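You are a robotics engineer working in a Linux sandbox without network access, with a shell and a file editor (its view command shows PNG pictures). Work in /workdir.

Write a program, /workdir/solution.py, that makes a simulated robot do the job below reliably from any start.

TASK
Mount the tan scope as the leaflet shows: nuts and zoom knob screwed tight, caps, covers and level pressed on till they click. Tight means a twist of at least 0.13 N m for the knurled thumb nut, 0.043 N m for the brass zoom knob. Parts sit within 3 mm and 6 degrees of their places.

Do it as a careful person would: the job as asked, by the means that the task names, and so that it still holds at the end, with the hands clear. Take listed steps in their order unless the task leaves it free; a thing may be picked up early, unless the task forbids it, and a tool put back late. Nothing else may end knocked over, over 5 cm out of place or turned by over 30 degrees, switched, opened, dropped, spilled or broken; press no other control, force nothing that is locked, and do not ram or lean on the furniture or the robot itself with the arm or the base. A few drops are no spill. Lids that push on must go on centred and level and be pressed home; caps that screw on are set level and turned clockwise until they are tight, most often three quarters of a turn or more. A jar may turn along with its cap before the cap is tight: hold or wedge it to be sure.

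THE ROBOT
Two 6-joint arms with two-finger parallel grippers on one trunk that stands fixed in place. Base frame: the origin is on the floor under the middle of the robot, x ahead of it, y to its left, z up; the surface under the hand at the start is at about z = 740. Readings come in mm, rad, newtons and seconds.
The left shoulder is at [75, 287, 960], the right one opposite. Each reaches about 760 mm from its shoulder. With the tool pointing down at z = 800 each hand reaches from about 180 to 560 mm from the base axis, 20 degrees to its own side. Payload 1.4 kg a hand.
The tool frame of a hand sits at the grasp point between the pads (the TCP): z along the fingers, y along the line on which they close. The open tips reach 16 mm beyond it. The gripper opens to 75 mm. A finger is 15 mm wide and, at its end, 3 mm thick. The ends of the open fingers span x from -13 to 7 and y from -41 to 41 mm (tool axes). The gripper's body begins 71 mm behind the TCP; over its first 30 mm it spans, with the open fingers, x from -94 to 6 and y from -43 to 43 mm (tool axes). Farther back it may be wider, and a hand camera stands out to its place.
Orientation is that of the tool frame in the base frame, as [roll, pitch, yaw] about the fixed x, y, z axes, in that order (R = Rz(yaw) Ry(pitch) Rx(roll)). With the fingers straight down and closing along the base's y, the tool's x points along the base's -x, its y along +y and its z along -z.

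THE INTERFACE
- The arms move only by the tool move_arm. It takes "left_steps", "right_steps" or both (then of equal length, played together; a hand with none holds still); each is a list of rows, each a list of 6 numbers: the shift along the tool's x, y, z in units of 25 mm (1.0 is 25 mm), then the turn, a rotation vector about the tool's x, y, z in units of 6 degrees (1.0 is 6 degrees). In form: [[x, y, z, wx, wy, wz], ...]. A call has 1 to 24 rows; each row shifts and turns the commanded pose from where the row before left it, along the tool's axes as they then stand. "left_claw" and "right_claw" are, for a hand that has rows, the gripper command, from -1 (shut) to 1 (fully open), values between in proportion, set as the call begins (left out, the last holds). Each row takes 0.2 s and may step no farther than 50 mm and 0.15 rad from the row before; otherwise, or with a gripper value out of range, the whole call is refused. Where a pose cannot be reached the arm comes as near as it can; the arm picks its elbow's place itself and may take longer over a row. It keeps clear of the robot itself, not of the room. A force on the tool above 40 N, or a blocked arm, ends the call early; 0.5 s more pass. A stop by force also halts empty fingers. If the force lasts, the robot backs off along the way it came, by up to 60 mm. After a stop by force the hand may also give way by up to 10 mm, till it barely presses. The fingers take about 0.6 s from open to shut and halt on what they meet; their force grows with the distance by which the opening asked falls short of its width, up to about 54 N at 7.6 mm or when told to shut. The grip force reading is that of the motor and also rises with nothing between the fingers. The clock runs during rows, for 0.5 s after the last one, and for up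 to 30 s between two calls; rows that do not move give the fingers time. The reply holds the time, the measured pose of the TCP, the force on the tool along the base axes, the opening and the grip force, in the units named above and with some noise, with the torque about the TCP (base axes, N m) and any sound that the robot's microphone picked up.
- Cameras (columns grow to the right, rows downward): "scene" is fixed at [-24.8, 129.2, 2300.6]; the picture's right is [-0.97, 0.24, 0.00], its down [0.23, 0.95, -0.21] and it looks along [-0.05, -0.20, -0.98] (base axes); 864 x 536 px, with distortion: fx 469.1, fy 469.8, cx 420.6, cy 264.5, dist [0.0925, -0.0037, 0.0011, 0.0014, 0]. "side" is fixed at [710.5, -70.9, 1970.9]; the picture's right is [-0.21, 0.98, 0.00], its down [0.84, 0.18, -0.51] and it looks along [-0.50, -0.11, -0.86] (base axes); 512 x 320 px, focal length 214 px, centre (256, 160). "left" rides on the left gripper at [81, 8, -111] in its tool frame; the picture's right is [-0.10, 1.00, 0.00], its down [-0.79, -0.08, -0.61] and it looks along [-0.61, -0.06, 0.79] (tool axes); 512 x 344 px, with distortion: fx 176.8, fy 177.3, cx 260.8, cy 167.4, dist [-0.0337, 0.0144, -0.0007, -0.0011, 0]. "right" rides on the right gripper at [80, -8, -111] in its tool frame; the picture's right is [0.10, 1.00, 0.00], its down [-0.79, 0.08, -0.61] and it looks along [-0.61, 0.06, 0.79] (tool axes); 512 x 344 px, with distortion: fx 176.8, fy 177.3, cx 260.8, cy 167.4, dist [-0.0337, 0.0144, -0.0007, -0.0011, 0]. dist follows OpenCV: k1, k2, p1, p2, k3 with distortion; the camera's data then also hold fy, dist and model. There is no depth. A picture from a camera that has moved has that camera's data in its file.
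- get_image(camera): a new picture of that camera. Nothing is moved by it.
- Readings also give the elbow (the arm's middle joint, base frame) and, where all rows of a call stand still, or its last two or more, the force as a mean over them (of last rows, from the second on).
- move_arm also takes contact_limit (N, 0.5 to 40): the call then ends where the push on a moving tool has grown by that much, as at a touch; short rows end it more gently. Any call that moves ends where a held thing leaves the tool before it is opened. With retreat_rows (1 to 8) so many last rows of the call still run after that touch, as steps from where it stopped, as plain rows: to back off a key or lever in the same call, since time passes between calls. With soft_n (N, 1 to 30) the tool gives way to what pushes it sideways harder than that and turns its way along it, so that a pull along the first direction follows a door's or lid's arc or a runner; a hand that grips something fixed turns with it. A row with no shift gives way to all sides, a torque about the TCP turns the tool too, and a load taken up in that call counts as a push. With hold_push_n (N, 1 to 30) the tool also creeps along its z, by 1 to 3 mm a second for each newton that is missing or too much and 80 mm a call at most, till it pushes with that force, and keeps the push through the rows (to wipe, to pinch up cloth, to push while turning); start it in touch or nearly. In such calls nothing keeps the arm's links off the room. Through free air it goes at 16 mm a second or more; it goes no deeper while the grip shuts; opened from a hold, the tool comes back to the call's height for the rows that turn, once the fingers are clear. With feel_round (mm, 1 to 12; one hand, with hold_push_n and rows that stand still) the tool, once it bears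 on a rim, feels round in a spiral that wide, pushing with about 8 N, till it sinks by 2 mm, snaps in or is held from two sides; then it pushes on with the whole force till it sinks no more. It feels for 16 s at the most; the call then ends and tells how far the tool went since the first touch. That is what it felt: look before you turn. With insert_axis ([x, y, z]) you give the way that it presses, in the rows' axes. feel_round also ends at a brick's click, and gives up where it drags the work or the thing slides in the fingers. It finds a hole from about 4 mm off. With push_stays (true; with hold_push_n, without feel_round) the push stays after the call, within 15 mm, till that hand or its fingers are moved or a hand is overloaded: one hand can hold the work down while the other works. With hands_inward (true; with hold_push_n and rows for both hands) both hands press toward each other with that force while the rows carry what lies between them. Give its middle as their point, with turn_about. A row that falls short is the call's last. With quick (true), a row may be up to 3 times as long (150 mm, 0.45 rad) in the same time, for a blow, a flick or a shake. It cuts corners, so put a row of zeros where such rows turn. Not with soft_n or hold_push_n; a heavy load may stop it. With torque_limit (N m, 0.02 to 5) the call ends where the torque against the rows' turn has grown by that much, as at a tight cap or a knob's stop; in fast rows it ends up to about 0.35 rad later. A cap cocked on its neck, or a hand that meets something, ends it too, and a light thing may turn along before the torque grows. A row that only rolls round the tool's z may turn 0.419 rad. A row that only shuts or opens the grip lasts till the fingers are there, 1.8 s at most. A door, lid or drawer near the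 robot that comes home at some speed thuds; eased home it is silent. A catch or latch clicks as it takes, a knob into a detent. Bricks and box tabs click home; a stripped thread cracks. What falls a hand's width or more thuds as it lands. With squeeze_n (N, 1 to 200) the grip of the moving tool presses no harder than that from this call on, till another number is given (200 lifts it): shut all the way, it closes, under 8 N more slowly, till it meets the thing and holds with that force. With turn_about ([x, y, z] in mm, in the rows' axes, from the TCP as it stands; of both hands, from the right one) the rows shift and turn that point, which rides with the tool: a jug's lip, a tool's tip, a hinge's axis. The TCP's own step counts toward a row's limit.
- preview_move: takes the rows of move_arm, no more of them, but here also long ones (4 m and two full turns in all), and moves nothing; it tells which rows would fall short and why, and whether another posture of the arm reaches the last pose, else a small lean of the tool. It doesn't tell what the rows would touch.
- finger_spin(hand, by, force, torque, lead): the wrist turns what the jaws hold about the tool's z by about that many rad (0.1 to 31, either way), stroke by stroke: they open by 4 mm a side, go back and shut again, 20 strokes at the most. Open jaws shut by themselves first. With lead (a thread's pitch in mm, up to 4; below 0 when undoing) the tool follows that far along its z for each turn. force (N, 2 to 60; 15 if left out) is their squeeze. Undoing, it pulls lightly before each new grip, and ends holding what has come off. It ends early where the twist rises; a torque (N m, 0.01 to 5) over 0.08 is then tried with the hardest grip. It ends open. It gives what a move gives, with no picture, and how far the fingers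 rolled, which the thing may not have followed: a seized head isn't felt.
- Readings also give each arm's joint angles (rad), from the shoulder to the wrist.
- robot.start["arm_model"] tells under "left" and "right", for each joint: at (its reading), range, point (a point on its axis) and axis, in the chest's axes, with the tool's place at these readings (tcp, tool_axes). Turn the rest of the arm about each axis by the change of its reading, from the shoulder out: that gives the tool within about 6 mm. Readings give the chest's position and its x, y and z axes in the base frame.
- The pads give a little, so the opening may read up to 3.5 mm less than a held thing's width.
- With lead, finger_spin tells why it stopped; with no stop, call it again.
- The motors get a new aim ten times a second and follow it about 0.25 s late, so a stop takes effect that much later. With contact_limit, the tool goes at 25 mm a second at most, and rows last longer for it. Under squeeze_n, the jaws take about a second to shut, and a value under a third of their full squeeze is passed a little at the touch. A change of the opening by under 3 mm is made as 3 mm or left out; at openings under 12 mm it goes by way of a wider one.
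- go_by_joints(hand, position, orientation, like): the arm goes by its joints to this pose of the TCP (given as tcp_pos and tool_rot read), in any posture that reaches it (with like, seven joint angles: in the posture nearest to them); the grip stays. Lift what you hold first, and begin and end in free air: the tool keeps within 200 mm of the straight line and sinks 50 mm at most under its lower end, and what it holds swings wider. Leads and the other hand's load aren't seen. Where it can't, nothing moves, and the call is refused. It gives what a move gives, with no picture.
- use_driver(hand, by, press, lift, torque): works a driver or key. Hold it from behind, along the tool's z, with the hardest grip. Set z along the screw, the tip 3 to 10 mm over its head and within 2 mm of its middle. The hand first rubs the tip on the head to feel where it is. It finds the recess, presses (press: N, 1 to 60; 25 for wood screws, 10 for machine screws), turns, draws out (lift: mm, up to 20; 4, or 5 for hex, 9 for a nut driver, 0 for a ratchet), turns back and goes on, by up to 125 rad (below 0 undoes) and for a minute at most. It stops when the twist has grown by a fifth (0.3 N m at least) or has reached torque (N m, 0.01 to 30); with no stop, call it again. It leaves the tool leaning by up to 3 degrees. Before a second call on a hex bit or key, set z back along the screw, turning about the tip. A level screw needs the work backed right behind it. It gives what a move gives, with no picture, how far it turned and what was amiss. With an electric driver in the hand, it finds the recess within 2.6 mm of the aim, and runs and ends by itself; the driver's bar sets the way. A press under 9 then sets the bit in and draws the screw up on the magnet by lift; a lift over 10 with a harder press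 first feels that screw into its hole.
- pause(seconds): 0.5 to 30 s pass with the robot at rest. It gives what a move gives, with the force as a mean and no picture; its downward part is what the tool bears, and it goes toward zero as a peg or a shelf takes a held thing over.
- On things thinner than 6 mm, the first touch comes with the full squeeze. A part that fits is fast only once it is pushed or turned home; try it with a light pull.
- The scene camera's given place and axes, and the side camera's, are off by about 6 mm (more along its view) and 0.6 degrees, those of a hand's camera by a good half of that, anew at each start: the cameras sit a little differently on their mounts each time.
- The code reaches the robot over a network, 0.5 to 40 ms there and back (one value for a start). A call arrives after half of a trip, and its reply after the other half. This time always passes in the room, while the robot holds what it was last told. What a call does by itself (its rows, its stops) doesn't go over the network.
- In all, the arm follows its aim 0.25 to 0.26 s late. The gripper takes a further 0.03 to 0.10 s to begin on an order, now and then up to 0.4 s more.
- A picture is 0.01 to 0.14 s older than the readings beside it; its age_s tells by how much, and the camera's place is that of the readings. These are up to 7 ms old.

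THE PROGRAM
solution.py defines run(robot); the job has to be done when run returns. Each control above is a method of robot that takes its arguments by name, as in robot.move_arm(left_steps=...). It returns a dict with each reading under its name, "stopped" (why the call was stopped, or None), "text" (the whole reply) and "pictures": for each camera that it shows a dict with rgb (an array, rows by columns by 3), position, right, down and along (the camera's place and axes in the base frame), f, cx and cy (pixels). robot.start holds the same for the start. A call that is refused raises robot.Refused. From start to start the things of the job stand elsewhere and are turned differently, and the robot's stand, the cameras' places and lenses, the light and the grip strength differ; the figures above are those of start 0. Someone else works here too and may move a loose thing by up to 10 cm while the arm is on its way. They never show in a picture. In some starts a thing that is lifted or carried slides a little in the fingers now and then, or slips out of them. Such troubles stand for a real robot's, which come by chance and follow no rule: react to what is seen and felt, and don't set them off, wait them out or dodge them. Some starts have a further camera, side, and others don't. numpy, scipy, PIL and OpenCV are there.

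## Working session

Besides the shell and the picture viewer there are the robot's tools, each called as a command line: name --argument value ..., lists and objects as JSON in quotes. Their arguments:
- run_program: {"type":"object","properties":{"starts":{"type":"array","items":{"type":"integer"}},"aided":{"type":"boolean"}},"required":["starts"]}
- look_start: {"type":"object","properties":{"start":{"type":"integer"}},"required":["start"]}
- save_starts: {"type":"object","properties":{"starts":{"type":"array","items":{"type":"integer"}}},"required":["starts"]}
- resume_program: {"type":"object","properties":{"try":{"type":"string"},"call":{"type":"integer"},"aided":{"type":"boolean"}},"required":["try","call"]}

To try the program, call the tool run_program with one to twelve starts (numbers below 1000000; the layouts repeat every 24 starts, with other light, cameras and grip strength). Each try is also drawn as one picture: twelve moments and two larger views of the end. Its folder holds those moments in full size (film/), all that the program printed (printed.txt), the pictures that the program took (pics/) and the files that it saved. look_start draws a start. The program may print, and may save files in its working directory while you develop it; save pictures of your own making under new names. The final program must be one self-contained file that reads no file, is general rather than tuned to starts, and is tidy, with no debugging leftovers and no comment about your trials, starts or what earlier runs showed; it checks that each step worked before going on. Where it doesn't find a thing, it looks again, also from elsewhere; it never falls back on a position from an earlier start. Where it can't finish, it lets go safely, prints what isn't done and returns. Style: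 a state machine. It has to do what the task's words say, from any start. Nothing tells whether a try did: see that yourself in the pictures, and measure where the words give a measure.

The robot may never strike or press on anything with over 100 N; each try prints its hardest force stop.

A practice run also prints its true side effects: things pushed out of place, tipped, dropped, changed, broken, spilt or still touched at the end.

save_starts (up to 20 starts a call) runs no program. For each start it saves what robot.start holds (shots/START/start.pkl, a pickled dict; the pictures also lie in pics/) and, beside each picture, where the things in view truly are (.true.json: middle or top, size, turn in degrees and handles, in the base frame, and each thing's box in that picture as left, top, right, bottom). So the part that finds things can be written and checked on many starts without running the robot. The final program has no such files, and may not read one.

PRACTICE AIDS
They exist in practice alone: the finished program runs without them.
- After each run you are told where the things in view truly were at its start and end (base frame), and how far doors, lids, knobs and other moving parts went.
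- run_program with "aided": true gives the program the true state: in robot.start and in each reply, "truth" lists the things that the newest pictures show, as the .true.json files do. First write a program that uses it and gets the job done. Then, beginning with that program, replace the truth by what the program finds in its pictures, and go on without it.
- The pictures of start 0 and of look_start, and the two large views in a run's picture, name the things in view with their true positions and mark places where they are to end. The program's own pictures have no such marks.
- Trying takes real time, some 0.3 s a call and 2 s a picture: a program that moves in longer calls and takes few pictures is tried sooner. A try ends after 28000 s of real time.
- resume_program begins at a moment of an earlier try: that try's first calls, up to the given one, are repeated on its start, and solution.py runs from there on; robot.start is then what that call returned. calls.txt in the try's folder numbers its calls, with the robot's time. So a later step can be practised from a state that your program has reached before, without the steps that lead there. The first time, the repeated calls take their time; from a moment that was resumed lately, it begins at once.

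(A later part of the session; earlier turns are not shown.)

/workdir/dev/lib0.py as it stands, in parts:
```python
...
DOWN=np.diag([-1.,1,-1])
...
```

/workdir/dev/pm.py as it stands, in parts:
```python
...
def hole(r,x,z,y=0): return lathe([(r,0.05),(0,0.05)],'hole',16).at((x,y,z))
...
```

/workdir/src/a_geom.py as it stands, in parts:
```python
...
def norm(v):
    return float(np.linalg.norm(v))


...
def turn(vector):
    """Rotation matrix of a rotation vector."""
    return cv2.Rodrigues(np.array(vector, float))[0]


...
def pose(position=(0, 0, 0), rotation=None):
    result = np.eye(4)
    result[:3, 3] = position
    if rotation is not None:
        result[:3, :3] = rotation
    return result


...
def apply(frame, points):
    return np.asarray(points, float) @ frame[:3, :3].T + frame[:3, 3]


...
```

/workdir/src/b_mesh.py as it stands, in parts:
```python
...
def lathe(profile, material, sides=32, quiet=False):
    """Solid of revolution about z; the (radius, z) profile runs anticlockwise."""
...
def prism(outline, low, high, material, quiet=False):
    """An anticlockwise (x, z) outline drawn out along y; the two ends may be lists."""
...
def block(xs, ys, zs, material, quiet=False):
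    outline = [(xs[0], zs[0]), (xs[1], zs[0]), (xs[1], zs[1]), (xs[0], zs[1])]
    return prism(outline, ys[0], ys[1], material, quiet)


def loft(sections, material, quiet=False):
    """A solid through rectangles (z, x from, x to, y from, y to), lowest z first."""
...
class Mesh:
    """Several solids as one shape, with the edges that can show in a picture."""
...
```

```bash
cd /workdir; cat dev/ba.py; cat dev/show.py; cat dev/e4.py; python3 -c "
import pickle
P,V=None,None
exec(open('/workdir/dev/ba.py').read())
P,V=pickle.load(open('/workdir/dev/PV.pkl','rb'))
print({k:round(float(v),1) for k,v in P.items()})"; ls start0 start0/pics shots/0 shots/0/pics
```

```text
import pickle,sys,glob,json,os
for f in ('src/a_geom','src/b_mesh','src/d_vision','dev/pm'): exec(open(f'/workdir/{f}.py').read())
np.set_printoptions(precision=2,suppress=True,linewidth=170)
def loadlog(run): return pickle.load(open(glob.glob(f'/workdir/runs/{run}*/log.pkl')[0],'rb'))
def truth_objs(things,flip=()):
    O=[]; k=0
    for t in things:
        n,c,yaw=t['name'],np.array(t['centre']),t['yaw']
        if n=='green work board': O+=[('board',pose([c[0],c[1],0])),('table',pose([c[0],c[1],0]))]
        elif n=='tan scope': O.append(('scope',pose([c[0],c[1],786])))
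        elif n=='plain ring strap' and t['tilt']==0: O.append(('plain',pose(c-[0,0,10],rot(Z,yaw+90))))
        elif n=='ring strap with red seat' and t['tilt']==0: O.append(('red',pose(c-[0,0,13.3],rot(Z,yaw+90))))
        elif n=='red spirit level' and t['tilt']==0: O.append(('level',pose(c-[0,0,9.3],rot(Z,yaw+90))))
        elif n=='brass zoom knob': O.append(('knob',pose(c)))
        elif n=='large turret cap' and t['tilt']==0: O.append(('lcap',pose(c+[0,0,.4])))
        elif n=='small turret cap': O.append(('scap',pose(c,rot(Y,-90))))
        elif n=='big lens cover': O.append(('bcov',pose(c,rot(X,90))))
        elif n=='small lens cover': O.append(('scov',pose(c,rot(X,-90))))
        elif n=='knurled thumb nut':
            O.append(('nut',pose(c+[0,0,.3],rot(Z,yaw+90+(180 if k in flip else 0))@rot(Y,90)))); k+=1
    return O
def balance(pic):
    rgb=pic.rgb; g=(rgb[...,1]>rgb[...,0]*1.02)&(rgb[...,1]>rgb[...,2]*1.04)&(rgb[...,1]>70)
    if g.sum()>2000: pic.balance(np.array(LOOKS['green'][0])/np.median(rgb[g],0))
class View:
    def __init__(s,e,objs):
        s.e=e; s.pic=Picture(e['pic']); balance(s.pic); s.T=s.pic.given.copy(); s.objs=objs
        s.tool=inverse(s.pic.given)@pose(e['p'],e['R']); s.hand=Mesh(m_hand(e['w']))
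    def edges(s,M,reach,sp=2.5):
        iv=inverse(s.T); B=[(M[n],iv@T) for n,T in s.objs]+[(s.hand,s.tool)]
        sp={i:sp*(1.6 if n=='board' else 1) for i,(n,T) in enumerate(s.objs) if n!='table'}
        s.E=Edges(s.pic,B,sp,reach); s.B=B; return s.E
def camfit(v,M,reach,sched):
    E=v.edges(M,reach); W=apply(v.T,E.points); base=pose(v.e['p'])
    for sg in sched:
        pts=apply(inverse(v.T),W); cur=E.shift_of(pts); m,c=E.match(cur,sg); r=m-cur
        w=E.weight*c/(1+(r/(0.5*sg))**2)
        g=E.gradient(pts)@v.T[:3,:3].T; J=-np.c_[g,np.cross(W-v.T[:3,3],g)]
        Lm=np.diag([1/8**2]*3+[1/0.06**2]*3); d0=twist_between(v.pic.given,v.T)
        d=np.linalg.solve(J.T@(J*w[:,None])+Lm,J.T@(w*r)-Lm@d0); v.T=nudged(v.T,d)
    return np.sqrt((w*r*r).sum()/w.sum()),w.sum()/E.weight.sum()
def draw(v,M,sc=3,crop=(0,0,512,200),flip=True,g=0.7):
    E=v.edges(M,3,1.2); im=(255*(v.pic.rgb[crop[1]:crop[3],crop[0]:crop[2],::-1]/255)**g).astype(np.uint8)
    im=cv2.resize(im,None,fx=sc,fy=sc,interpolation=cv2.INTER_CUBIC)
    m,c=E.match(np.zeros(len(E.flat)),1.5)
    for p,cc,mm in zip((v.pic.pixels(E.flat)-crop[:2]+.5)*sc-.5,c,m):
        cv2.circle(im,(int(round(p[0])),int(round(p[1]))),0 if sc<4 else 1,(0,255,0) if cc>.3 and abs(mm)<.7 else (0,0,255),-1)
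    return im[::-1,::-1].copy() if flip else im
def grid(ims,cols,out='/tmp/m.png'):
    while len(ims)%cols: ims.append(ims[0]*0)
    cv2.imwrite(out,np.vstack([np.hstack(ims[i:i+cols]) for i in range(0,len(ims),cols)]))
def alltruth(start):
    seen={}
    for f in glob.glob(f'/workdir/shots/{start}/pics/*.true.json'):
        for t in json.load(open(f))['things']: seen[(t['name'],tuple(t['centre']))]=t
    return [seen[k] for k in sorted(seen)]
def verts(n,p): return np.vstack([s.vertices for s in MODELS[n](p)])
def bundle(V,P,sched,fixed=(),Pprior=None,sig=3.0):
    keys=[k for k in P if k not in fixed]; Pprior=Pprior or dict(P)
    OL={}
    for v in V:
        if id(v.objs) not in OL: OL[id(v.objs)]=(v.objs,[T.copy() for n,T in v.objs])
    for reach,sg in sched:
        M={n:Mesh(f(P)) for n,f in MODELS.items()}
        dV={n:np.stack([(verts(n,{**P,k:P[k]+.01})-M[n].vertices)/.01 for k in keys],-1) for n in MODELS}
        K=len(keys); off={}; N=K
        for k,(o,_) in OL.items(): off[k]=N; N+=6*len(o)
        c0=N; N+=6*len(V); H=np.zeros((N,N)); b=np.zeros(N); tot=[0,0,0]
        for vi,v in enumerate(V):
            E=v.edges(M,reach)
            if not len(E.flat): continue
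            m,c=E.match(np.zeros(len(E.flat)),sg); w=E.weight*c/(1+(m/(0.5*sg))**2)
            W=apply(v.T,E.points); g=E.gradient(E.points)@v.T[:3,:3].T
            no=len(v.objs); J=np.zeros((len(m),K+6*no+6)); J[:,-6:]=-np.c_[g,np.cross(W-v.T[:3,3],g)]
            for oi,(n,T) in enumerate(v.objs):
                s=E.owner==oi
                if not s.any(): continue
                e=M[n].edges[E.edge[s]]; a=E.along[s][:,None,None]
                J[s,:K]=np.einsum('nc,nck->nk',g[s]@T[:3,:3],dV[n][e[:,0]]*(1-a)+dV[n][e[:,1]]*a)
                J[s,K+6*oi:K+6*oi+6]=np.c_[g[s],np.cross(W[s]-T[:3,3],g[s])]
            ix=np.r_[:K,off[id(v.objs)]+np.arange(6*no),c0+6*vi+np.arange(6)]
            H[np.ix_(ix,ix)]+=J.T@(J*w[:,None]); b[ix]+=J.T@(w*m); v.fit=(np.sqrt((w*m*m).sum()/w.sum()),w.sum()/E.weight.sum())
            v.H=J[:,-6:].T@(J[:,-6:]*w[:,None])
            tot=np.add(tot,[(w*m*m).sum(),w.sum(),E.weight.sum()])
        def pri(i,s,d): i=np.asarray(i); H[i,i]+=1/np.asarray(s)**2; b[i]-=np.asarray(d)/np.asarray(s)**2
        pri(np.arange(K),[sig]*K,[P[k]-Pprior[k] for k in keys])
        for k,(o,o0) in OL.items():
            for oi,(n,T) in enumerate(o):
                s=[1e-3]*6 if n in('board','table') else [.15,.15,.15,.003,.003,.003]
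                pri(off[k]+6*oi+np.arange(6),s,twist_between(o0[oi],T))
        for vi,v in enumerate(V): pri(c0+6*vi+np.arange(6),[8]*3+[.06]*3,twist_between(v.pic.given,v.T))
        d=np.linalg.solve(H,b)
        for i,k in enumerate(keys): P[k]+=d[i]
        for k,(o,_) in OL.items():
            for oi,(n,T) in enumerate(o): o[oi]=(n,nudged(T,d[off[k]+6*oi:][:6]))
        for vi,v in enumerate(V): v.T=nudged(v.T,d[c0+6*vi:][:6])
    sd=np.sqrt(np.diag(np.linalg.inv(H))[:K])
    print('rms',np.sqrt(tot[0]/tot[1]),'share',tot[1]/tot[2])
    return dict(zip(keys,sd))
def fixnuts(V,M):
    o=V[0].objs
    for oi,(n,T) in enumerate(o):
        if n!='nut': continue
        sc=[]
        for F in (np.eye(4),pose(rotation=rot(X,180))):
            o[oi]=(n,T@F); s=0
            for v in V:
                E=v.edges(M,3); k=E.owner==oi
                if k.any(): m,c=E.match(np.zeros(len(k)),1.5); s+=(E.weight*c/(1+m*m))[k&(E.materials[:,0]!=E.materials[:,1])].sum()
            sc.append(s)
        o[oi]=(n,T if sc[0]>sc[1] else T@pose(rotation=rot(X,180)))
def closeups(V,M,name,n=4,size=260,wmm=None,skip=0,overlay=True):
    c=[]
    for v in V:
        for nm,T in v.objs:
            if nm!=name.split(':')[0]: continue
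            ctr=M[nm].centre if ':' not in name else np.array(eval(name.split(':')[1]))
            p=apply(inverse(v.T)@T,ctr); px=v.pic.pixels(flatten(p))
            if p[2]>30 and 60<px[0]<450 and 22<px[1]<135 and np.abs(flatten(p)).max()<1.2: c.append((np.linalg.norm(p),len(c),v,px,p[2]))
    out=[]
    for _,_,v,px,z in sorted(c)[skip:skip+n]:
        h=int((wmm or 1.25*M[name.split(':')[0]].radius)*177/z); x0,y0=int(px[0])-h,int(px[1])-h
        A=np.float32([[size/2/h,0,(-x0+.5)*size/2/h-.5],[0,size/2/h,(-y0+.5)*size/2/h-.5]])
        im=cv2.warpAffine((255*np.clip(v.pic.rgb[...,::-1]/255,0,1)**.7).astype(np.uint8),A,(size,size),flags=cv2.INTER_CUBIC)
        if overlay:
            E=v.edges(M,3,1.3)
            for q in v.pic.pixels(E.flat)@A[:,:2].T+A[:,2]: cv2.circle(im,(int(round(q[0])),int(round(q[1]))),1,(255,0,0) if name[:3] in('lev','red','bco','sco') else (0,0,255),-1)
        out.append(im[::-1,::-1].copy())
    while len(out)<n: out.append(np.zeros((size,size,3),np.uint8))
    return out
import sys,pickle,glob,cv2,numpy as np
# show.py run cols scale [c=x0,y0,x1,y1] [g=gamma] idx...
a=sys.argv[1:]; run=glob.glob('/workdir/runs/'+a[0]+'*')[0]; cols=int(a[1]); sc=float(a[2]); a=a[3:]
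crop=(0,0,512,344); g=1; flip=True
while a and '=' in a[0]:
    k,v=a.pop(0).split('=')
    if k=='c': crop=tuple(map(int,v.split(',')))
    if k=='g': g=float(v)
    if k=='f': flip=int(v)
L=pickle.load(open(run+'/log.pkl','rb'))
ims=[]
for i in a:
    c=crop
    if ':' in i:
        i,o=i.split(':'); o=list(map(int,o.split(','))); w,h=crop[2]-crop[0],crop[3]-crop[1]; c=(o[0],o[1],o[0]+w,o[1]+h)
    im=L[int(i)]['pic']['rgb'][c[1]:c[3],c[0]:c[2],::-1]
    im=(255*(im/255.)**g).astype(np.uint8)
    im=cv2.resize(im,(int((crop[2]-crop[0])*sc),int((crop[3]-crop[1])*sc)),interpolation=cv2.INTER_CUBIC)
    if flip: im=im[::-1,::-1].copy()
    cv2.putText(im,i+' '+str(L[int(i)]['tag']),(3,14),0,0.5,(0,255,255),1); ims.append(im)
while len(ims)%cols: ims.append(ims[0]*0)
cv2.imwrite('/tmp/m.png',np.vstack([np.hstack(ims[i:i+cols]) for i in range(0,len(ims),cols)]))
def run(robot):
    L=Arm(robot,'left'); A=Arm(robot,'right')
    th={t['name']:t for t in robot.start['truth']}
    B=np.array(th['green work board']['centre'][:2]+[0.])
    rng=np.random.default_rng(int(robot.start['left_tcp_pos'][0]*10))
    def view(A,tgt,yaw,lean,dist,down,roll=0,zmin=0):
        R=ori(yaw,lean,roll); a=np.radians(down)
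        cam=B+tgt-dist*(R@[-np.sin(a),0,np.cos(a)]); p=cam-R@[80,0,-111]
        pts=[p+R@[0,0,16],cam+[0,0,-22],p+R@[-94,0,-45]]
        for x in pts:
            rel=x-B; lim=842 if (abs(rel[0])<100 and abs(rel[1])<150) or (rel[0]>30 and rel[1]>10) or (rel[0]<0 and (abs(rel[1]+164)<70 or abs(rel[1]-364)<70)) else 812
            if x[2]<lim or rel[0]>190: return False
        if margin(A.side,p,R)<0.05: return False
        mid=(A.cp+p)/2; mid[2]=max(A.cp[2],p[2])+25; Rm=A.cR@rv(logR(A.cR.T@R)/2)
        if margin(A.side,mid,Rm)<0.02: return False
        A.go(mid,Rm,step=40,ang=.14); A.go(p,R); A.go(p,R); A.snap(); return True
    def tour(A,tgts):
        for tgt,n in tgts:
            k=0
            for _ in range(400):
                if view(A,np.array(tgt,float),rng.uniform(-100,100),rng.uniform(-15,50),rng.uniform(100,190),rng.uniform(5,25),rng.uniform(-15,15)): k+=1
                if k>=n: break
    L.go([300,400,980],DOWN); A.go([330,-300,960],DOWN)
    A.snap(); L.snap()
    tour(A,[([0,0,800],6),([-50,-200,770],3),([-20,-350,770],4),([80,-300,760],3),([100,-120,760],3)])
    A.go(A.cp*[1,1,0]+[0,0,930]); A.go([300,-400,960],DOWN)
    tour(L,[([-60,330,770],4),([110,300,800],4),([110,200,800],4),([110,100,800],2),([0,30,800],4)])
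    dump()
{'base_top': 765.7, 'sad_top': 811.2, 'sad_x': 35.9, 'sad_y0': 42.3, 'sad_y1': 62.0, 'sad_bot': 788.9, 'sad_r': 15.2, 'axis_z': 812.0, 'stud_x': 29.1, 'stud_y': 52.2, 'stud_r': 2.4, 'stud_top': 826.8, 'beam_x': 16.8, 'beam_y': 63.7, 'beam_top': 791.6, 'beam_bot': 770.3, 'rail_x': 10.5, 'rail_y': 84.0, 'rail_top': 774.0, 's_tube': 15.0, 's_obj': 25.7, 's_c0': -77.3, 's_c1': -120.1, 's_ring0': -151.0, 's_e0': 72.7, 's_e1': 81.5, 's_z0': 84.9, 's_z1': 101.0, 's_zr': 22.3, 's_eye': 20.9, 's_ring1': 152.5, 's_by': 0.6, 's_bh': 19.4, 's_bx': 18.8, 's_bz': 17.4, 's_tr': 10.9, 's_tz': 32.4, 's_sr': 8.8, 's_sx': 30.7, 's_ky': 93.0, 's_kz': 29.3, 's_kr': 5.6, 's_kh': 2.2, 's_in0': 23.0, 's_in1': 17.5, 'cr_y0': -61.6, 'cr_y1': 58.7, 'cr_h': 7.8, 'cr_x': 23.4, 'cr_top': 782.3, 'n_r': 10.2, 'n_sr': 5.4, 'n_h': 11.5, 'n_hole': 3.2, 'k_r': 7.0, 'k_z0': 0.0, 'k_sr': 4.6, 'k_z1': -7.8, 'k_tr': 1.8, 'kb_x': 11.8, 'kb_y': 11.6, 'kb_top': 766.0, 'lb_x': 14.6, 'lb_y': 8.7, 'lb_top': 764.0, 'lb_cx': 101.2, 'lb_cy': -371.2, 'peg_x0': -70.5, 'peg_x1': -10.1, 'peg_y0': -230.4, 'peg_y1': -285.4, 'peg_r': 2.1, 'peg_top': 763.7, 'st_t': 6.8, 'st_ri': 15.4, 'st_ro': 20.6, 'st_c': -0.5, 'st_w': 9.8, 'st_x': 35.8, 'st_hole': 2.7, 'seat_x': 10.7, 'seat_z0': 19.1, 'seat_z1': 27.0, 'seat_hole': 3.5, 'seat_w': 9.8, 'l_x': 14.5, 'l_y': 7.5, 'l_z0': 8.0, 'l_z1': 19.7, 'l_vx': 11.0, 'l_vy': 3.3, 'l_vz': 20.1, 'l_pr': 8.2, 'lc_r': 16.9, 'lc_h': 19.6, 'lc_in': 12.0, 'sc_r': 14.0, 'sc_h': 19.2, 'sc_in': 9.0, 'bc_r': 28.9, 'bc_h': 17.2, 'bc_in': 26.0, 'sv_r': 23.6, 'sv_h': 17.3, 'sv_in': 21.0, 's_end0': -161.2, 's_end1': 162.8, 's_dx': 0.7, 's_dz': 0.5, 'lab_x0': -43.1, 'lab_x1': -24.9, 'lab_y0': -70.0, 'lab_y1': 0.1, 'tag_x0': -152.1, 'tag_x1': -136.3, 'tag_y0': -416.7, 'tag_y1': -305.3, 'w1_x0': 15.8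, 'w1_x1': 22.9, 'w1_y': 11.3, 'w1_z': 756.1, 'w2_x0': 14.0, 'w2_x1': 22.3, 'w2_y': 10.7, 'w2_z': 757.5, 'w3_x0': 11.8, 'w3_x1': 15.9, 'w3_y': 11.6, 'w3_z': 758.3, 'cs_x': 17.0, 'cs_y': 11.5}
shots/0:
pics
start.pkl

shots/0/pics:
000_left.json
000_left.png
000_left.true.json
000_right.json
000_right.png
000_right.true.json
000_scene.json
000_scene.png
000_scene.true.json
000_side.json
000_side.png
000_side.true.json

start0:
pics

start0/pics:
000_left.json
000_left.png
000_right.json
000_right.png
000_scene.json
000_scene.png
000_side.json
000_side.png
```

look_start --start 1

```text
time_s: 0.0
left_tcp_pos: [291.1, 162.9, 1023.0]
left_tool_rot: [-3.14, -0.004, 3.14]
left_contact_force: [-0.4, -0.4, -1.3]
left_torque: [0.01, 0.0, 0.01]
left_gripper_width: 75.1
left_gripper_force: 0.0
left_joint angles: [0.461, 0.15, 0.0, 1.494, 1.499, 1.567, 0.459]
left_elbow: [112.9, 274.0, 1221.2]
right_tcp_pos: [276.6, -439.3, 1026.3]
right_tool_rot: [-3.131, 0.0, 3.138]
right_contact_force: [0.5, -0.8, 0.7]
right_torque: [0.0, -0.04, -0.02]
right_gripper_width: 75.1
right_gripper_force: 0.1
right_joint angles: [-0.487, 0.099, 0.0, 1.536, 1.501, 1.58, -0.483]
right_elbow: [101.2, -322.0, 1223.0]
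chest position: [0.0, -0.1, 960.0]
chest axes: [[1.0, 0.0, 0.0], [0.0, 1.0, 0.0], [0.0, 0.0, 1.0]]
pictures: runs/008_start1/pics/000_scene.png, runs/008_start1/pics/000_right.png, runs/008_start1/pics/000_left.png, runs/008_start1/pics/000_side.png
```

View /workdir/runs/008_start1/pics/000_side.png

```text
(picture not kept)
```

```bash
cd /workdir; export OMP_NUM_THREADS=1; python3 dev/show.py 007_start9 3 1.3 c=0,0,512,260 g=0.8 0 1 2 5 8 12 16 21 24; cat shots/1/pics/000_side.true.json | head -c 3500
```

```text
{"time_s": 0.0, "things": [{"name": "tan scope", "centre": [540.0, 135.0, 789.0], "size": [302.0, 52.0, 59.0], "yaw": -90.0, "tilt": 0, "foot_top_z": [760.0, 819.0], "box": [122, 236, 140, 275]}, {"name": "plain ring strap", "centre": [553.0, -84.0, 762.0], "size": [20.0, 72.0, 20.0], "yaw": -178.0, "tilt": 0, "foot_top_z": [752.0, 771.0], "box": [121, 216, 128, 232]}, {"name": "ring strap with red seat", "centre": [491.0, -254.0, 765.0], "size": [20.0, 72.0, 27.0], "yaw": 4.0, "tilt": 0, "foot_top_z": [752.0, 779.0], "box": [125, 181, 133, 195]}, {"name": "knurled thumb nut", "centre": [357.0, -60.0, 762.0], "size": [21.0, 21.0, 29.0], "yaw": 103.0, "tilt": 90, "foot_top_z": [749.0, 775.0]}, {"name": "knurled thumb nut", "centre": [287.0, -225.0, 762.0], "size": [21.0, 21.0, 29.0], "yaw": -31.0, "tilt": 90, "foot_top_z": [749.0, 775.0]}, {"name": "knurled thumb nut", "centre": [335.0, -427.0, 762.0], "size": [21.0, 21.0, 29.0], "yaw": 100.0, "tilt": 90, "foot_top_z": [749.0, 775.0]}, {"name": "knurled thumb nut", "centre": [574.0, -206.0, 762.0], "size": [21.0, 21.0, 29.0], "yaw": 53.0, "tilt": 90, "foot_top_z": [749.0, 775.0]}, {"name": "red spirit level", "centre": [443.0, -267.0, 761.0], "size": [16.0, 30.0, 19.0], "yaw": -73.0, "tilt": 0, "foot_top_z":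 [752.0, 771.0]}, {"name": "brass zoom knob", "centre": [410.0, -450.0, 776.0], "size": [15.0, 15.0, 34.0], "yaw": -90.0, "tilt": 0, "foot_top_z": [759.0, 793.0]}, {"name": "large turret cap", "centre": [317.0, 219.0, 762.0], "size": [34.0, 34.0, 21.0], "yaw": 180.0, "tilt": 0, "foot_top_z": [752.0, 773.0], "box": [180, 267, 188, 274]}, {"name": "small turret cap", "centre": [360.0, 201.0, 766.0], "size": [28.0, 28.0, 20.0], "yaw": -90.0, "tilt": 90, "foot_top_z": [751.0, 781.0], "box": [172, 267, 178, 274]}, {"name": "big lens cover", "centre": [356.0, -244.0, 781.0], "size": [58.0, 58.0, 18.0], "yaw": 0.0, "tilt": 90, "foot_top_z": [751.0, 811.0], "box": [147, 179, 160, 186]}, {"name": "small lens cover", "centre": [371.0, 284.0, 775.0], "size": [47.0, 47.0, 18.0], "yaw": 0.0, "tilt": 90, "foot_top_z": [751.0, 800.0], "box": [173, 285, 181, 292]}, {"name": "scope mount jig", "centre": [430.0, -80.0, 789.0], "size": [200.0, 90.0, 75.0], "yaw": -90.0, "tilt": 0, "foot_top_z": [752.0, 827.0], "box": [134, 197, 162, 240]}, {"name": "green work board", "centre": [430.0, -80.0, 761.0], "size": [860.0, 310.0, 42.0], "yaw": -90.0, "tilt": 0, "foot_top_z": [740.0, 782.0], "box": [101, 137, 200, 312]}]}
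```

View /tmp/m.png

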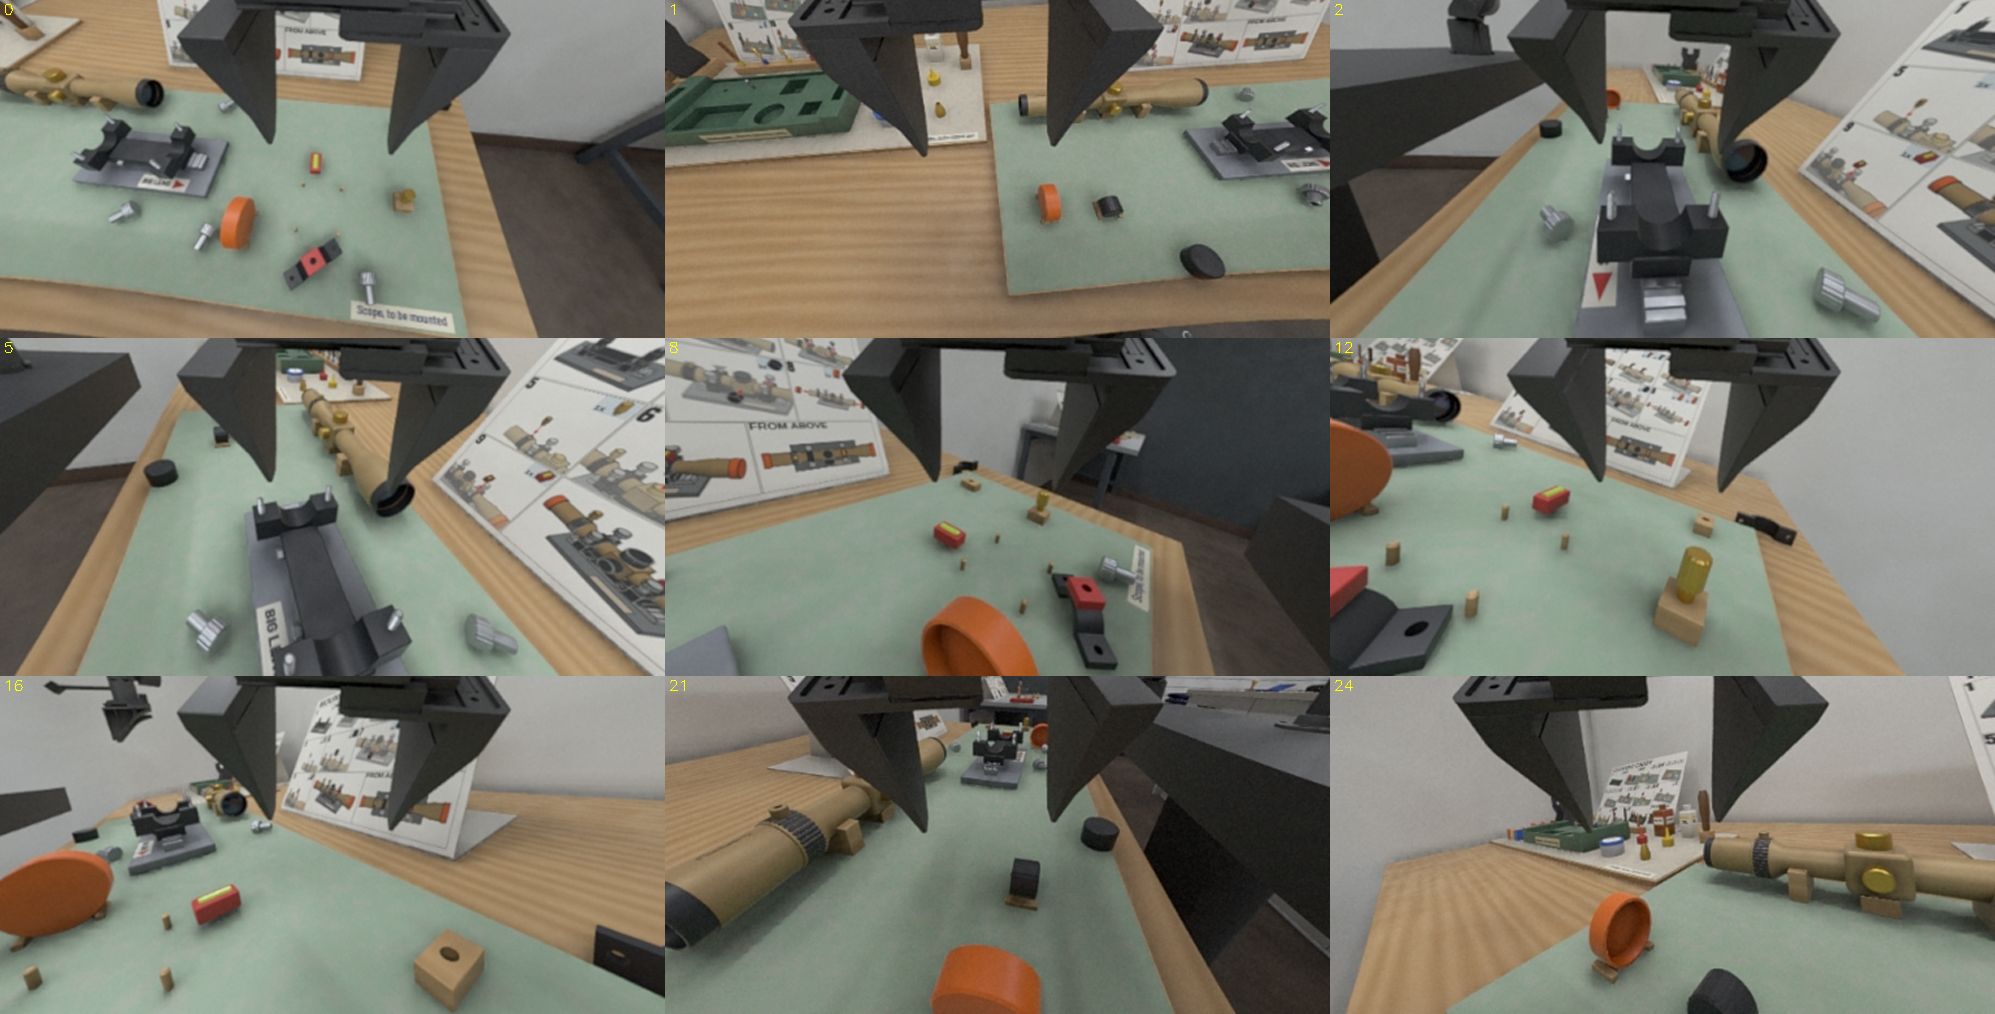

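```bash
cd /workdir; cat > src/c_shapes.py <<'EOF'
# ---------------------------------------------------------------------------
# The things of the job. The board's frame has its origin on the board's top
# under the middle of the jig; a part goes onto its seat along its own -z.
# ---------------------------------------------------------------------------

BOARD_HALF = np.array([155.0, 430.0])
BOARD_THICKNESS = 12.0
AXIS_HEIGHT = 60.0
SADDLE_TOP = 59.3
STUD_X, STUD_Y, STUD_TOP = 29.0, 52.0, 75.0
EAR = 6.9
SEAT_TOP = 27.0
BOSS_Y, BOSS_TOP = 92.4, 29.3
ALONG_Y = rot(X, -90)


def span(middle, half):
    return middle - half, middle + half


def spot(radius, x, y, z):
    """The dark mouth of a hole."""
    return rod(radius, z - 0.3, z + 0.05, "hole", 16).at((x, y, 0))


def board_shape():
    xs, ys = span(0, BOARD_HALF[0]), span(0, BOARD_HALF[1])
    return Mesh([block(xs, ys, (-BOARD_THICKNESS, -0.1), "wood", quiet=True),
                 block(xs, ys, (-0.2, 0), "green"),
                 block((-152, -136.3), (-416.7, -305.3), (-0.1, 0.1), "label")])


def stands_shape():
    """The pegs, blocks and cradle that the parts are laid out on."""
    solids = [rod(2.1, 0, 11.7, "wood", 10).at((x, y, 0)) for x in (-70.4, -10.1) for y in (-230.4, -285.4)]
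    solids += [block(span(-20, 11.8), span(-370, 11.8), (0, 14), "wood"),
               block(span(101.2, 14.6), span(-371.2, 8.7), (0, 12), "wood"),
               block(span(110, 17), span(215, 11.5), (0, 16), "wood", quiet=True)]
    for place, axes, offset in (((-74, -164, 0), None, 19.3), ((-59, 364, 0), None, 18),
                                ((-70, 281, 0), rot(Z, 90), 14)):
        solids += [block(span(x, 3.5), span(0, 11), (0, 5), "wood", quiet=True).at(place, axes)
                   for x in (-offset, offset)]
    fork = [(-23.4, 0), (23.4, 0), (23.4, 30.3), (15.3, 30.3), (15.3, 19), (-15.3, 19), (-15.3, 30.3), (-23.4, 30.3)]
    solids += [prism(fork, *span(y, 7.8), "wood", quiet=True).at((110, 0, 0)) for y in (153.4, 273.7)]
    return Mesh(solids)


def jig_shape():
    solids = [block(span(0, 45), span(0, 100), (0, 13.8), "plate"),
              block((-43, -25), (-70, 0), (13.7, 13.9), "label"),
              block(span(0, 10.5), span(0, 84), (13.8, 22), "steel", quiet=True),
              block(span(0, 16.8), span(0, 63.7), (18.3, 39.6), "black")]
    dip = math.asin((AXIS_HEIGHT - SADDLE_TOP) / 15.2)
    saddle = ([(-36, 37), (36, 37), (36, SADDLE_TOP)] + arc(15.2, -dip, dip - math.pi, AXIS_HEIGHT)
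              + [(-36, SADDLE_TOP)])
    for y in (-STUD_Y, STUD_Y):
        solids.append(prism(saddle, *span(y, 9.9), "black"))
        solids += [rod(2.4, SADDLE_TOP, STUD_TOP, "steel", 12).at((x, y, 0)) for x in (-STUD_X, STUD_X)]
    return Mesh(solids)


def scope_shape():
    outline = [((0, -154), "hole"), ((23, -154), "hole"), ((23, -161.8), "black"), ((25.7, -161.8), "black"),
               ((25.7, -151.6), "tan"), ((25.7, -120.7), "tan"), ((15, -77.9), "tan"), ((15, 72.1), "tan"),
               ((20.9, 80.9), "tan"), ((20.9, 84.3), "black"), ((22.3, 84.3), "black"), ((22.3, 100.4), "black"),
               ((20.9, 100.4), "tan"), ((20.9, 151.9), "black"), ((20.9, 162.2), "black"),
               ((17.5, 162.2), "hole"), ((17.5, 156), "hole"), ((0, 156), "hole")]
    points, materials = zip(*outline)
    return Mesh([lathe(points, materials, 28).at(rotation=ALONG_Y),
                 block(span(0, 18.2), span(0, 19.4), span(0, 17.8), "tan"),
                 rod(11, 17.8, 32.6, "brass"),
                 rod(8.8, 18.2, 30.2, "brass").at(rotation=rot(Y, -90)),
                 rod(5.6, 21, BOSS_TOP, "tan", 16).at((0, BOSS_Y, 0)),
                 spot(2.2, 0, BOSS_Y, BOSS_TOP)])


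def strap_shape(with_seat):
    inner, outer = math.asin(0.5 / 15.4), math.asin((EAR + 0.5) / 20.6)
    outline = ([(-35.8, 0)] + arc(15.4, math.pi - inner, inner, -0.5) + [(35.8, 0), (35.8, EAR)]
               + arc(20.6, outer, math.pi - outer, -0.5) + [(-35.8, EAR)])
    solids = [prism(outline, -9.8, 9.8, "black")] + [spot(2.7, x, 0, EAR) for x in (-STUD_X, STUD_X)]
    if with_seat:
        solids += [block(span(0, 10.8), span(0, 9.8), (19, SEAT_TOP), "red"), spot(3.5, 0, 0, SEAT_TOP)]
    return Mesh(solids)


def nut_shape():
    profile = [(0, -14.4), (2.5, -14.5), (5.4, -14.5), (5.4, 3), (10.2, 3), (10.2, 14.5), (0, 14.5)]
    return Mesh([lathe(profile, ["hole"] + ["steel"] * 5, 20)])


def knob_shape():
    profile = [(0, -17), (1.9, -17), (1.9, -8), (4.6, -8), (4.6, 0), (7, 0), (7, 17), (0, 17)]
    return Mesh([lathe(profile, ["steel"] * 2 + ["brass"] * 5, 20)])


def level_shape():
    return Mesh([block(span(0, 14.6), span(0, 7.6), (8, 19.7), "red"),
                 block(span(0, 11), span(0, 3.3), (18.7, 20.1), "lime"),
                 rod(3, 0, 8, "black", 12)])


def cup_shape(radius, height, bore, material):
    top = height / 2
    return Mesh([lathe([(0, top - 2.5), (bore, top - 2.5), (bore, -top), (radius, -top), (radius, top), (0, top)],
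                       material, 28)])


# Sections of one finger: z, x from and to, y from and to, counted from the pad.
FINGER = [(-58, -92, 6, 2, 24), (-42, -55, 6, 1.6, 20), (-11.3, -28.4, 6, 0.7, 7.3), (14.7, -5.6, 6, -0.1, 2.6)]
PALM = (-94, 7), (-65, 65), (-200, -55)


def hand_shape(opening):
    half = opening / 2
    return Mesh([loft([(z, a, b, half + c, half + d) for z, a, b, c, d in FINGER], "finger"),
                 loft([(z, a, b, -half - d, -half - c) for z, a, b, c, d in FINGER], "finger"),
                 block(*PALM, "finger", quiet=True)])


SHAPES = {
    "table": Mesh([block((-260, 700), (-900, 900), (-32, -BOARD_THICKNESS), "table", quiet=True)]),
    "board": board_shape(),
    "stands": stands_shape(),
    "jig": jig_shape(),
    "scope": scope_shape(),
    "red strap": strap_shape(True),
    "plain strap": strap_shape(False),
    "nut": nut_shape(),
    "knob": knob_shape(),
    "large cap": cup_shape(16.9, 20, 12, "black"),
    "small cap": cup_shape(14, 19.4, 9.5, "black"),
    "big cover": cup_shape(29, 17.4, 26, "orange"),
    "small cover": cup_shape(23.6, 17.4, 21, "orange"),
    "level": level_shape(),
}


EOF
cat > src/e_kinematics.py <<'EOF'
# ---------------------------------------------------------------------------
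# Kinematics of one arm: swing, shoulder, elbow, wrist pitch, wrist lean, roll
# ---------------------------------------------------------------------------

SHOULDER = {"left": np.array([60.0, 300.0, 960.0]), "right": np.array([60.0, -300.0, 960.0])}
HIP, UPPER_ARM, FOREARM, WRIST_LINK = 20.0, 264.0, np.array([245.0, 0.0, 60.0]), 74.0
WRIST_TO_TCP = np.array([44.0, 0.0, 166.3])
LOWEST = np.array([-1.7, -1.53, 0.3, -1.53, -1.53, -2.05])
HIGHEST = np.array([1.7, 2.05, 3.05, 1.53, 1.53, 2.05])


def joints_from_reading(side, angles):
    sign = 1 if side == "right" else -1
    return np.array([sign * angles[0], angles[1], angles[3], angles[4],
                     sign * (math.pi / 2 - angles[5]), -sign * angles[6]])


def chain(side, joints):
    """The tool's pose, and a point on each joint's axis with that axis."""
    swing = turn(Z * joints[0])
    shoulder = SHOULDER[side] + swing[:, 0] * HIP
    elbow = shoulder + swing @ turn(Y * joints[1])[:, 2] * UPPER_ARM
    knuckle = elbow + swing @ turn(Y * (joints[1] + joints[2] - math.pi / 2)) @ FOREARM
    pitched = swing @ turn(Y * (joints[1:4].sum() - math.pi))
    wrist = knuckle - pitched[:, 2] * WRIST_LINK
    leaned = pitched @ turn(X * joints[4])
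    axes = leaned @ turn(Z * joints[5]) @ DOWN
    return (pose(wrist + axes @ WRIST_TO_TCP, axes),
            np.array([SHOULDER[side], shoulder, elbow, knuckle, wrist, wrist]),
            np.array([Z, swing[:, 1], swing[:, 1], swing[:, 1], pitched[:, 0], leaned[:, 2]]))


def forward(side, joints):
    return chain(side, joints)[0]


def solve(side, tools):
    """Joints for one tool pose or a stack of them; past full stretch the elbow goes beyond its limit."""
    axes = tools[..., :3, :3]
    wrist = tools[..., :3, 3] - axes @ WRIST_TO_TCP - SHOULDER[side]
    swing = np.arctan2(wrist[..., 1], wrist[..., 0])
    level = axes @ DOWN
    cos, sin = np.cos(swing)[..., None], np.sin(swing)[..., None]
    ahead = cos * level[..., 0, :] + sin * level[..., 1, :]
    aside = cos * level[..., 1, :] - sin * level[..., 0, :]
    pitch = np.arctan2(ahead[..., 2], level[..., 2, 2])
    out = np.hypot(wrist[..., 0], wrist[..., 1]) - HIP + WRIST_LINK * np.sin(pitch)
    up = wrist[..., 2] + WRIST_LINK * np.cos(pitch)
    forearm = norm(FOREARM)
    fold = (out ** 2 + up ** 2 - UPPER_ARM ** 2 - forearm ** 2) / (2 * UPPER_ARM * forearm)
    bend = np.arccos(np.clip(fold, -1, 1))
    shoulder = np.arctan2(out, up) - np.arctan2(forearm * np.sin(bend), UPPER_ARM + forearm * np.cos(bend))
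    elbow = bend + math.atan2(FOREARM[2], FOREARM[0])
    return np.stack([swing, shoulder, elbow - np.maximum(fold - 1, 0), pitch + math.pi - shoulder - elbow,
                     -np.arcsin(np.clip(aside[..., 2], -1, 1)), np.arctan2(aside[..., 0], aside[..., 1])], -1)


def room_in_joints(joints):
    """Distance to the nearest joint limit; a nearly straight elbow counts as one."""
    room = np.minimum(joints - LOWEST, HIGHEST - joints)
    room[..., 2] = np.minimum(room[..., 2], (joints[..., 2] - LOWEST[2] - 0.1) / 3)
    return room.min(-1)


def gravity_torques(tool, points, axes, load):
    """N m on each joint from the links' weight and a load (kg) at the fingers."""
    masses = [(1, 1.47, points[1:3].mean(0)), (2, 0.98, points[2:4].mean(0)), (3, 0.87, points[4]),
              (5, 0.7, apply(tool, (-41, 0, -91))), (5, load, tool[:3, 3])]
    torques = np.zeros(6)
    for last, mass, centre in masses:
        moments = (np.cross(centre - points, -Z) * axes).sum(1)
        torques[:last + 1] += 9.81e-3 * mass * moments[:last + 1]
    return torques


EOF
python3 - <<'EOF'
import json,glob,numpy as np
for s in range(24):
    seen={}
    for f in glob.glob(f'/workdir/shots/{s}/pics/*.true.json'):
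        for t in json.load(open(f))['things']: seen[(t['name'],tuple(t['centre']))]=t
    T=list(seen.values())
    c=[t['centre'] for t in T if t['name']=='green work board'][0]
    d=lambda x,y:(round(np.hypot(c[0]+x-60,c[1]+y-300)),round(np.hypot(c[0]+x-60,c[1]+y+300)))
    lf=[(np.array(t['centre'][:2])-c[:2],t['yaw'],t['size'],t['tilt']) for t in T if 'leaflet' in t['name']]
    print(s,c[:2],d(29,52),d(29,-52),d(0,93),lf if s<6 else '')
print(set(t['name'] for t in T))
EOF
```

```text
0 [430.0, -80.0] (517, 483) (588, 433) (468, 485) []
1 [430.0, -80.0] (517, 483) (588, 433) (468, 485) []
2 [430.0, -30.0] (486, 513) (552, 455) (439, 518) []
3 [430.0, 70.0] (437, 581) (489, 510) (395, 593) []
4 [430.0, -30.0] (486, 513) (552, 455) (439, 518) []
5 [430.0, -30.0] (486, 513) (552, 455) (439, 518) []
6 [430.0, -130.0] (550, 457) (626, 416) (500, 454) 
7 [380.0, -80.0] (479, 442) (555, 387) (430, 448) 
8 [380.0, 70.0] (392, 548) (449, 472) (348, 563) 
9 [380.0, -30.0] (446, 475) (517, 411) (398, 484) 
10 [380.0, -130.0] (514, 414) (595, 368) (465, 414) 
11 [430.0, -80.0] (517, 483) (588, 433) (468, 485) 
12 [430.0, 20.0] (460, 546) (519, 481) (415, 554) 
13 [430.0, 70.0] (437, 581) (489, 510) (395, 593) 
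14 [380.0, -130.0] (514, 414) (595, 368) (465, 414) 
15 [430.0, -130.0] (550, 457) (626, 416) (500, 454) 
16 [430.0, -80.0] (517, 483) (588, 433) (468, 485) 
17 [480.0, -30.0] (528, 553) (590, 499) (482, 555) 
18 [430.0, -80.0] (517, 483) (588, 433) (468, 485) 
19 [430.0, 20.0] (460, 546) (519, 481) (415, 554) 
20 [430.0, -30.0] (486, 513) (552, 455) (439, 518) 
21 [480.0, 20.0] (504, 583) (558, 523) (460, 589) 
22 [430.0, 70.0] (437, 581) (489, 510) (395, 593) 
23 [430.0, -80.0] (517, 483) (588, 433) (468, 485) 
{'scope mount jig', 'small turret cap', 'big lens cover', 'knurled thumb nut', 'red spirit level', 'large turret cap', 'small lens cover', 'brass zoom knob', 'green work board', 'tan scope', 'ring strap with red seat', 'plain ring strap'}
```

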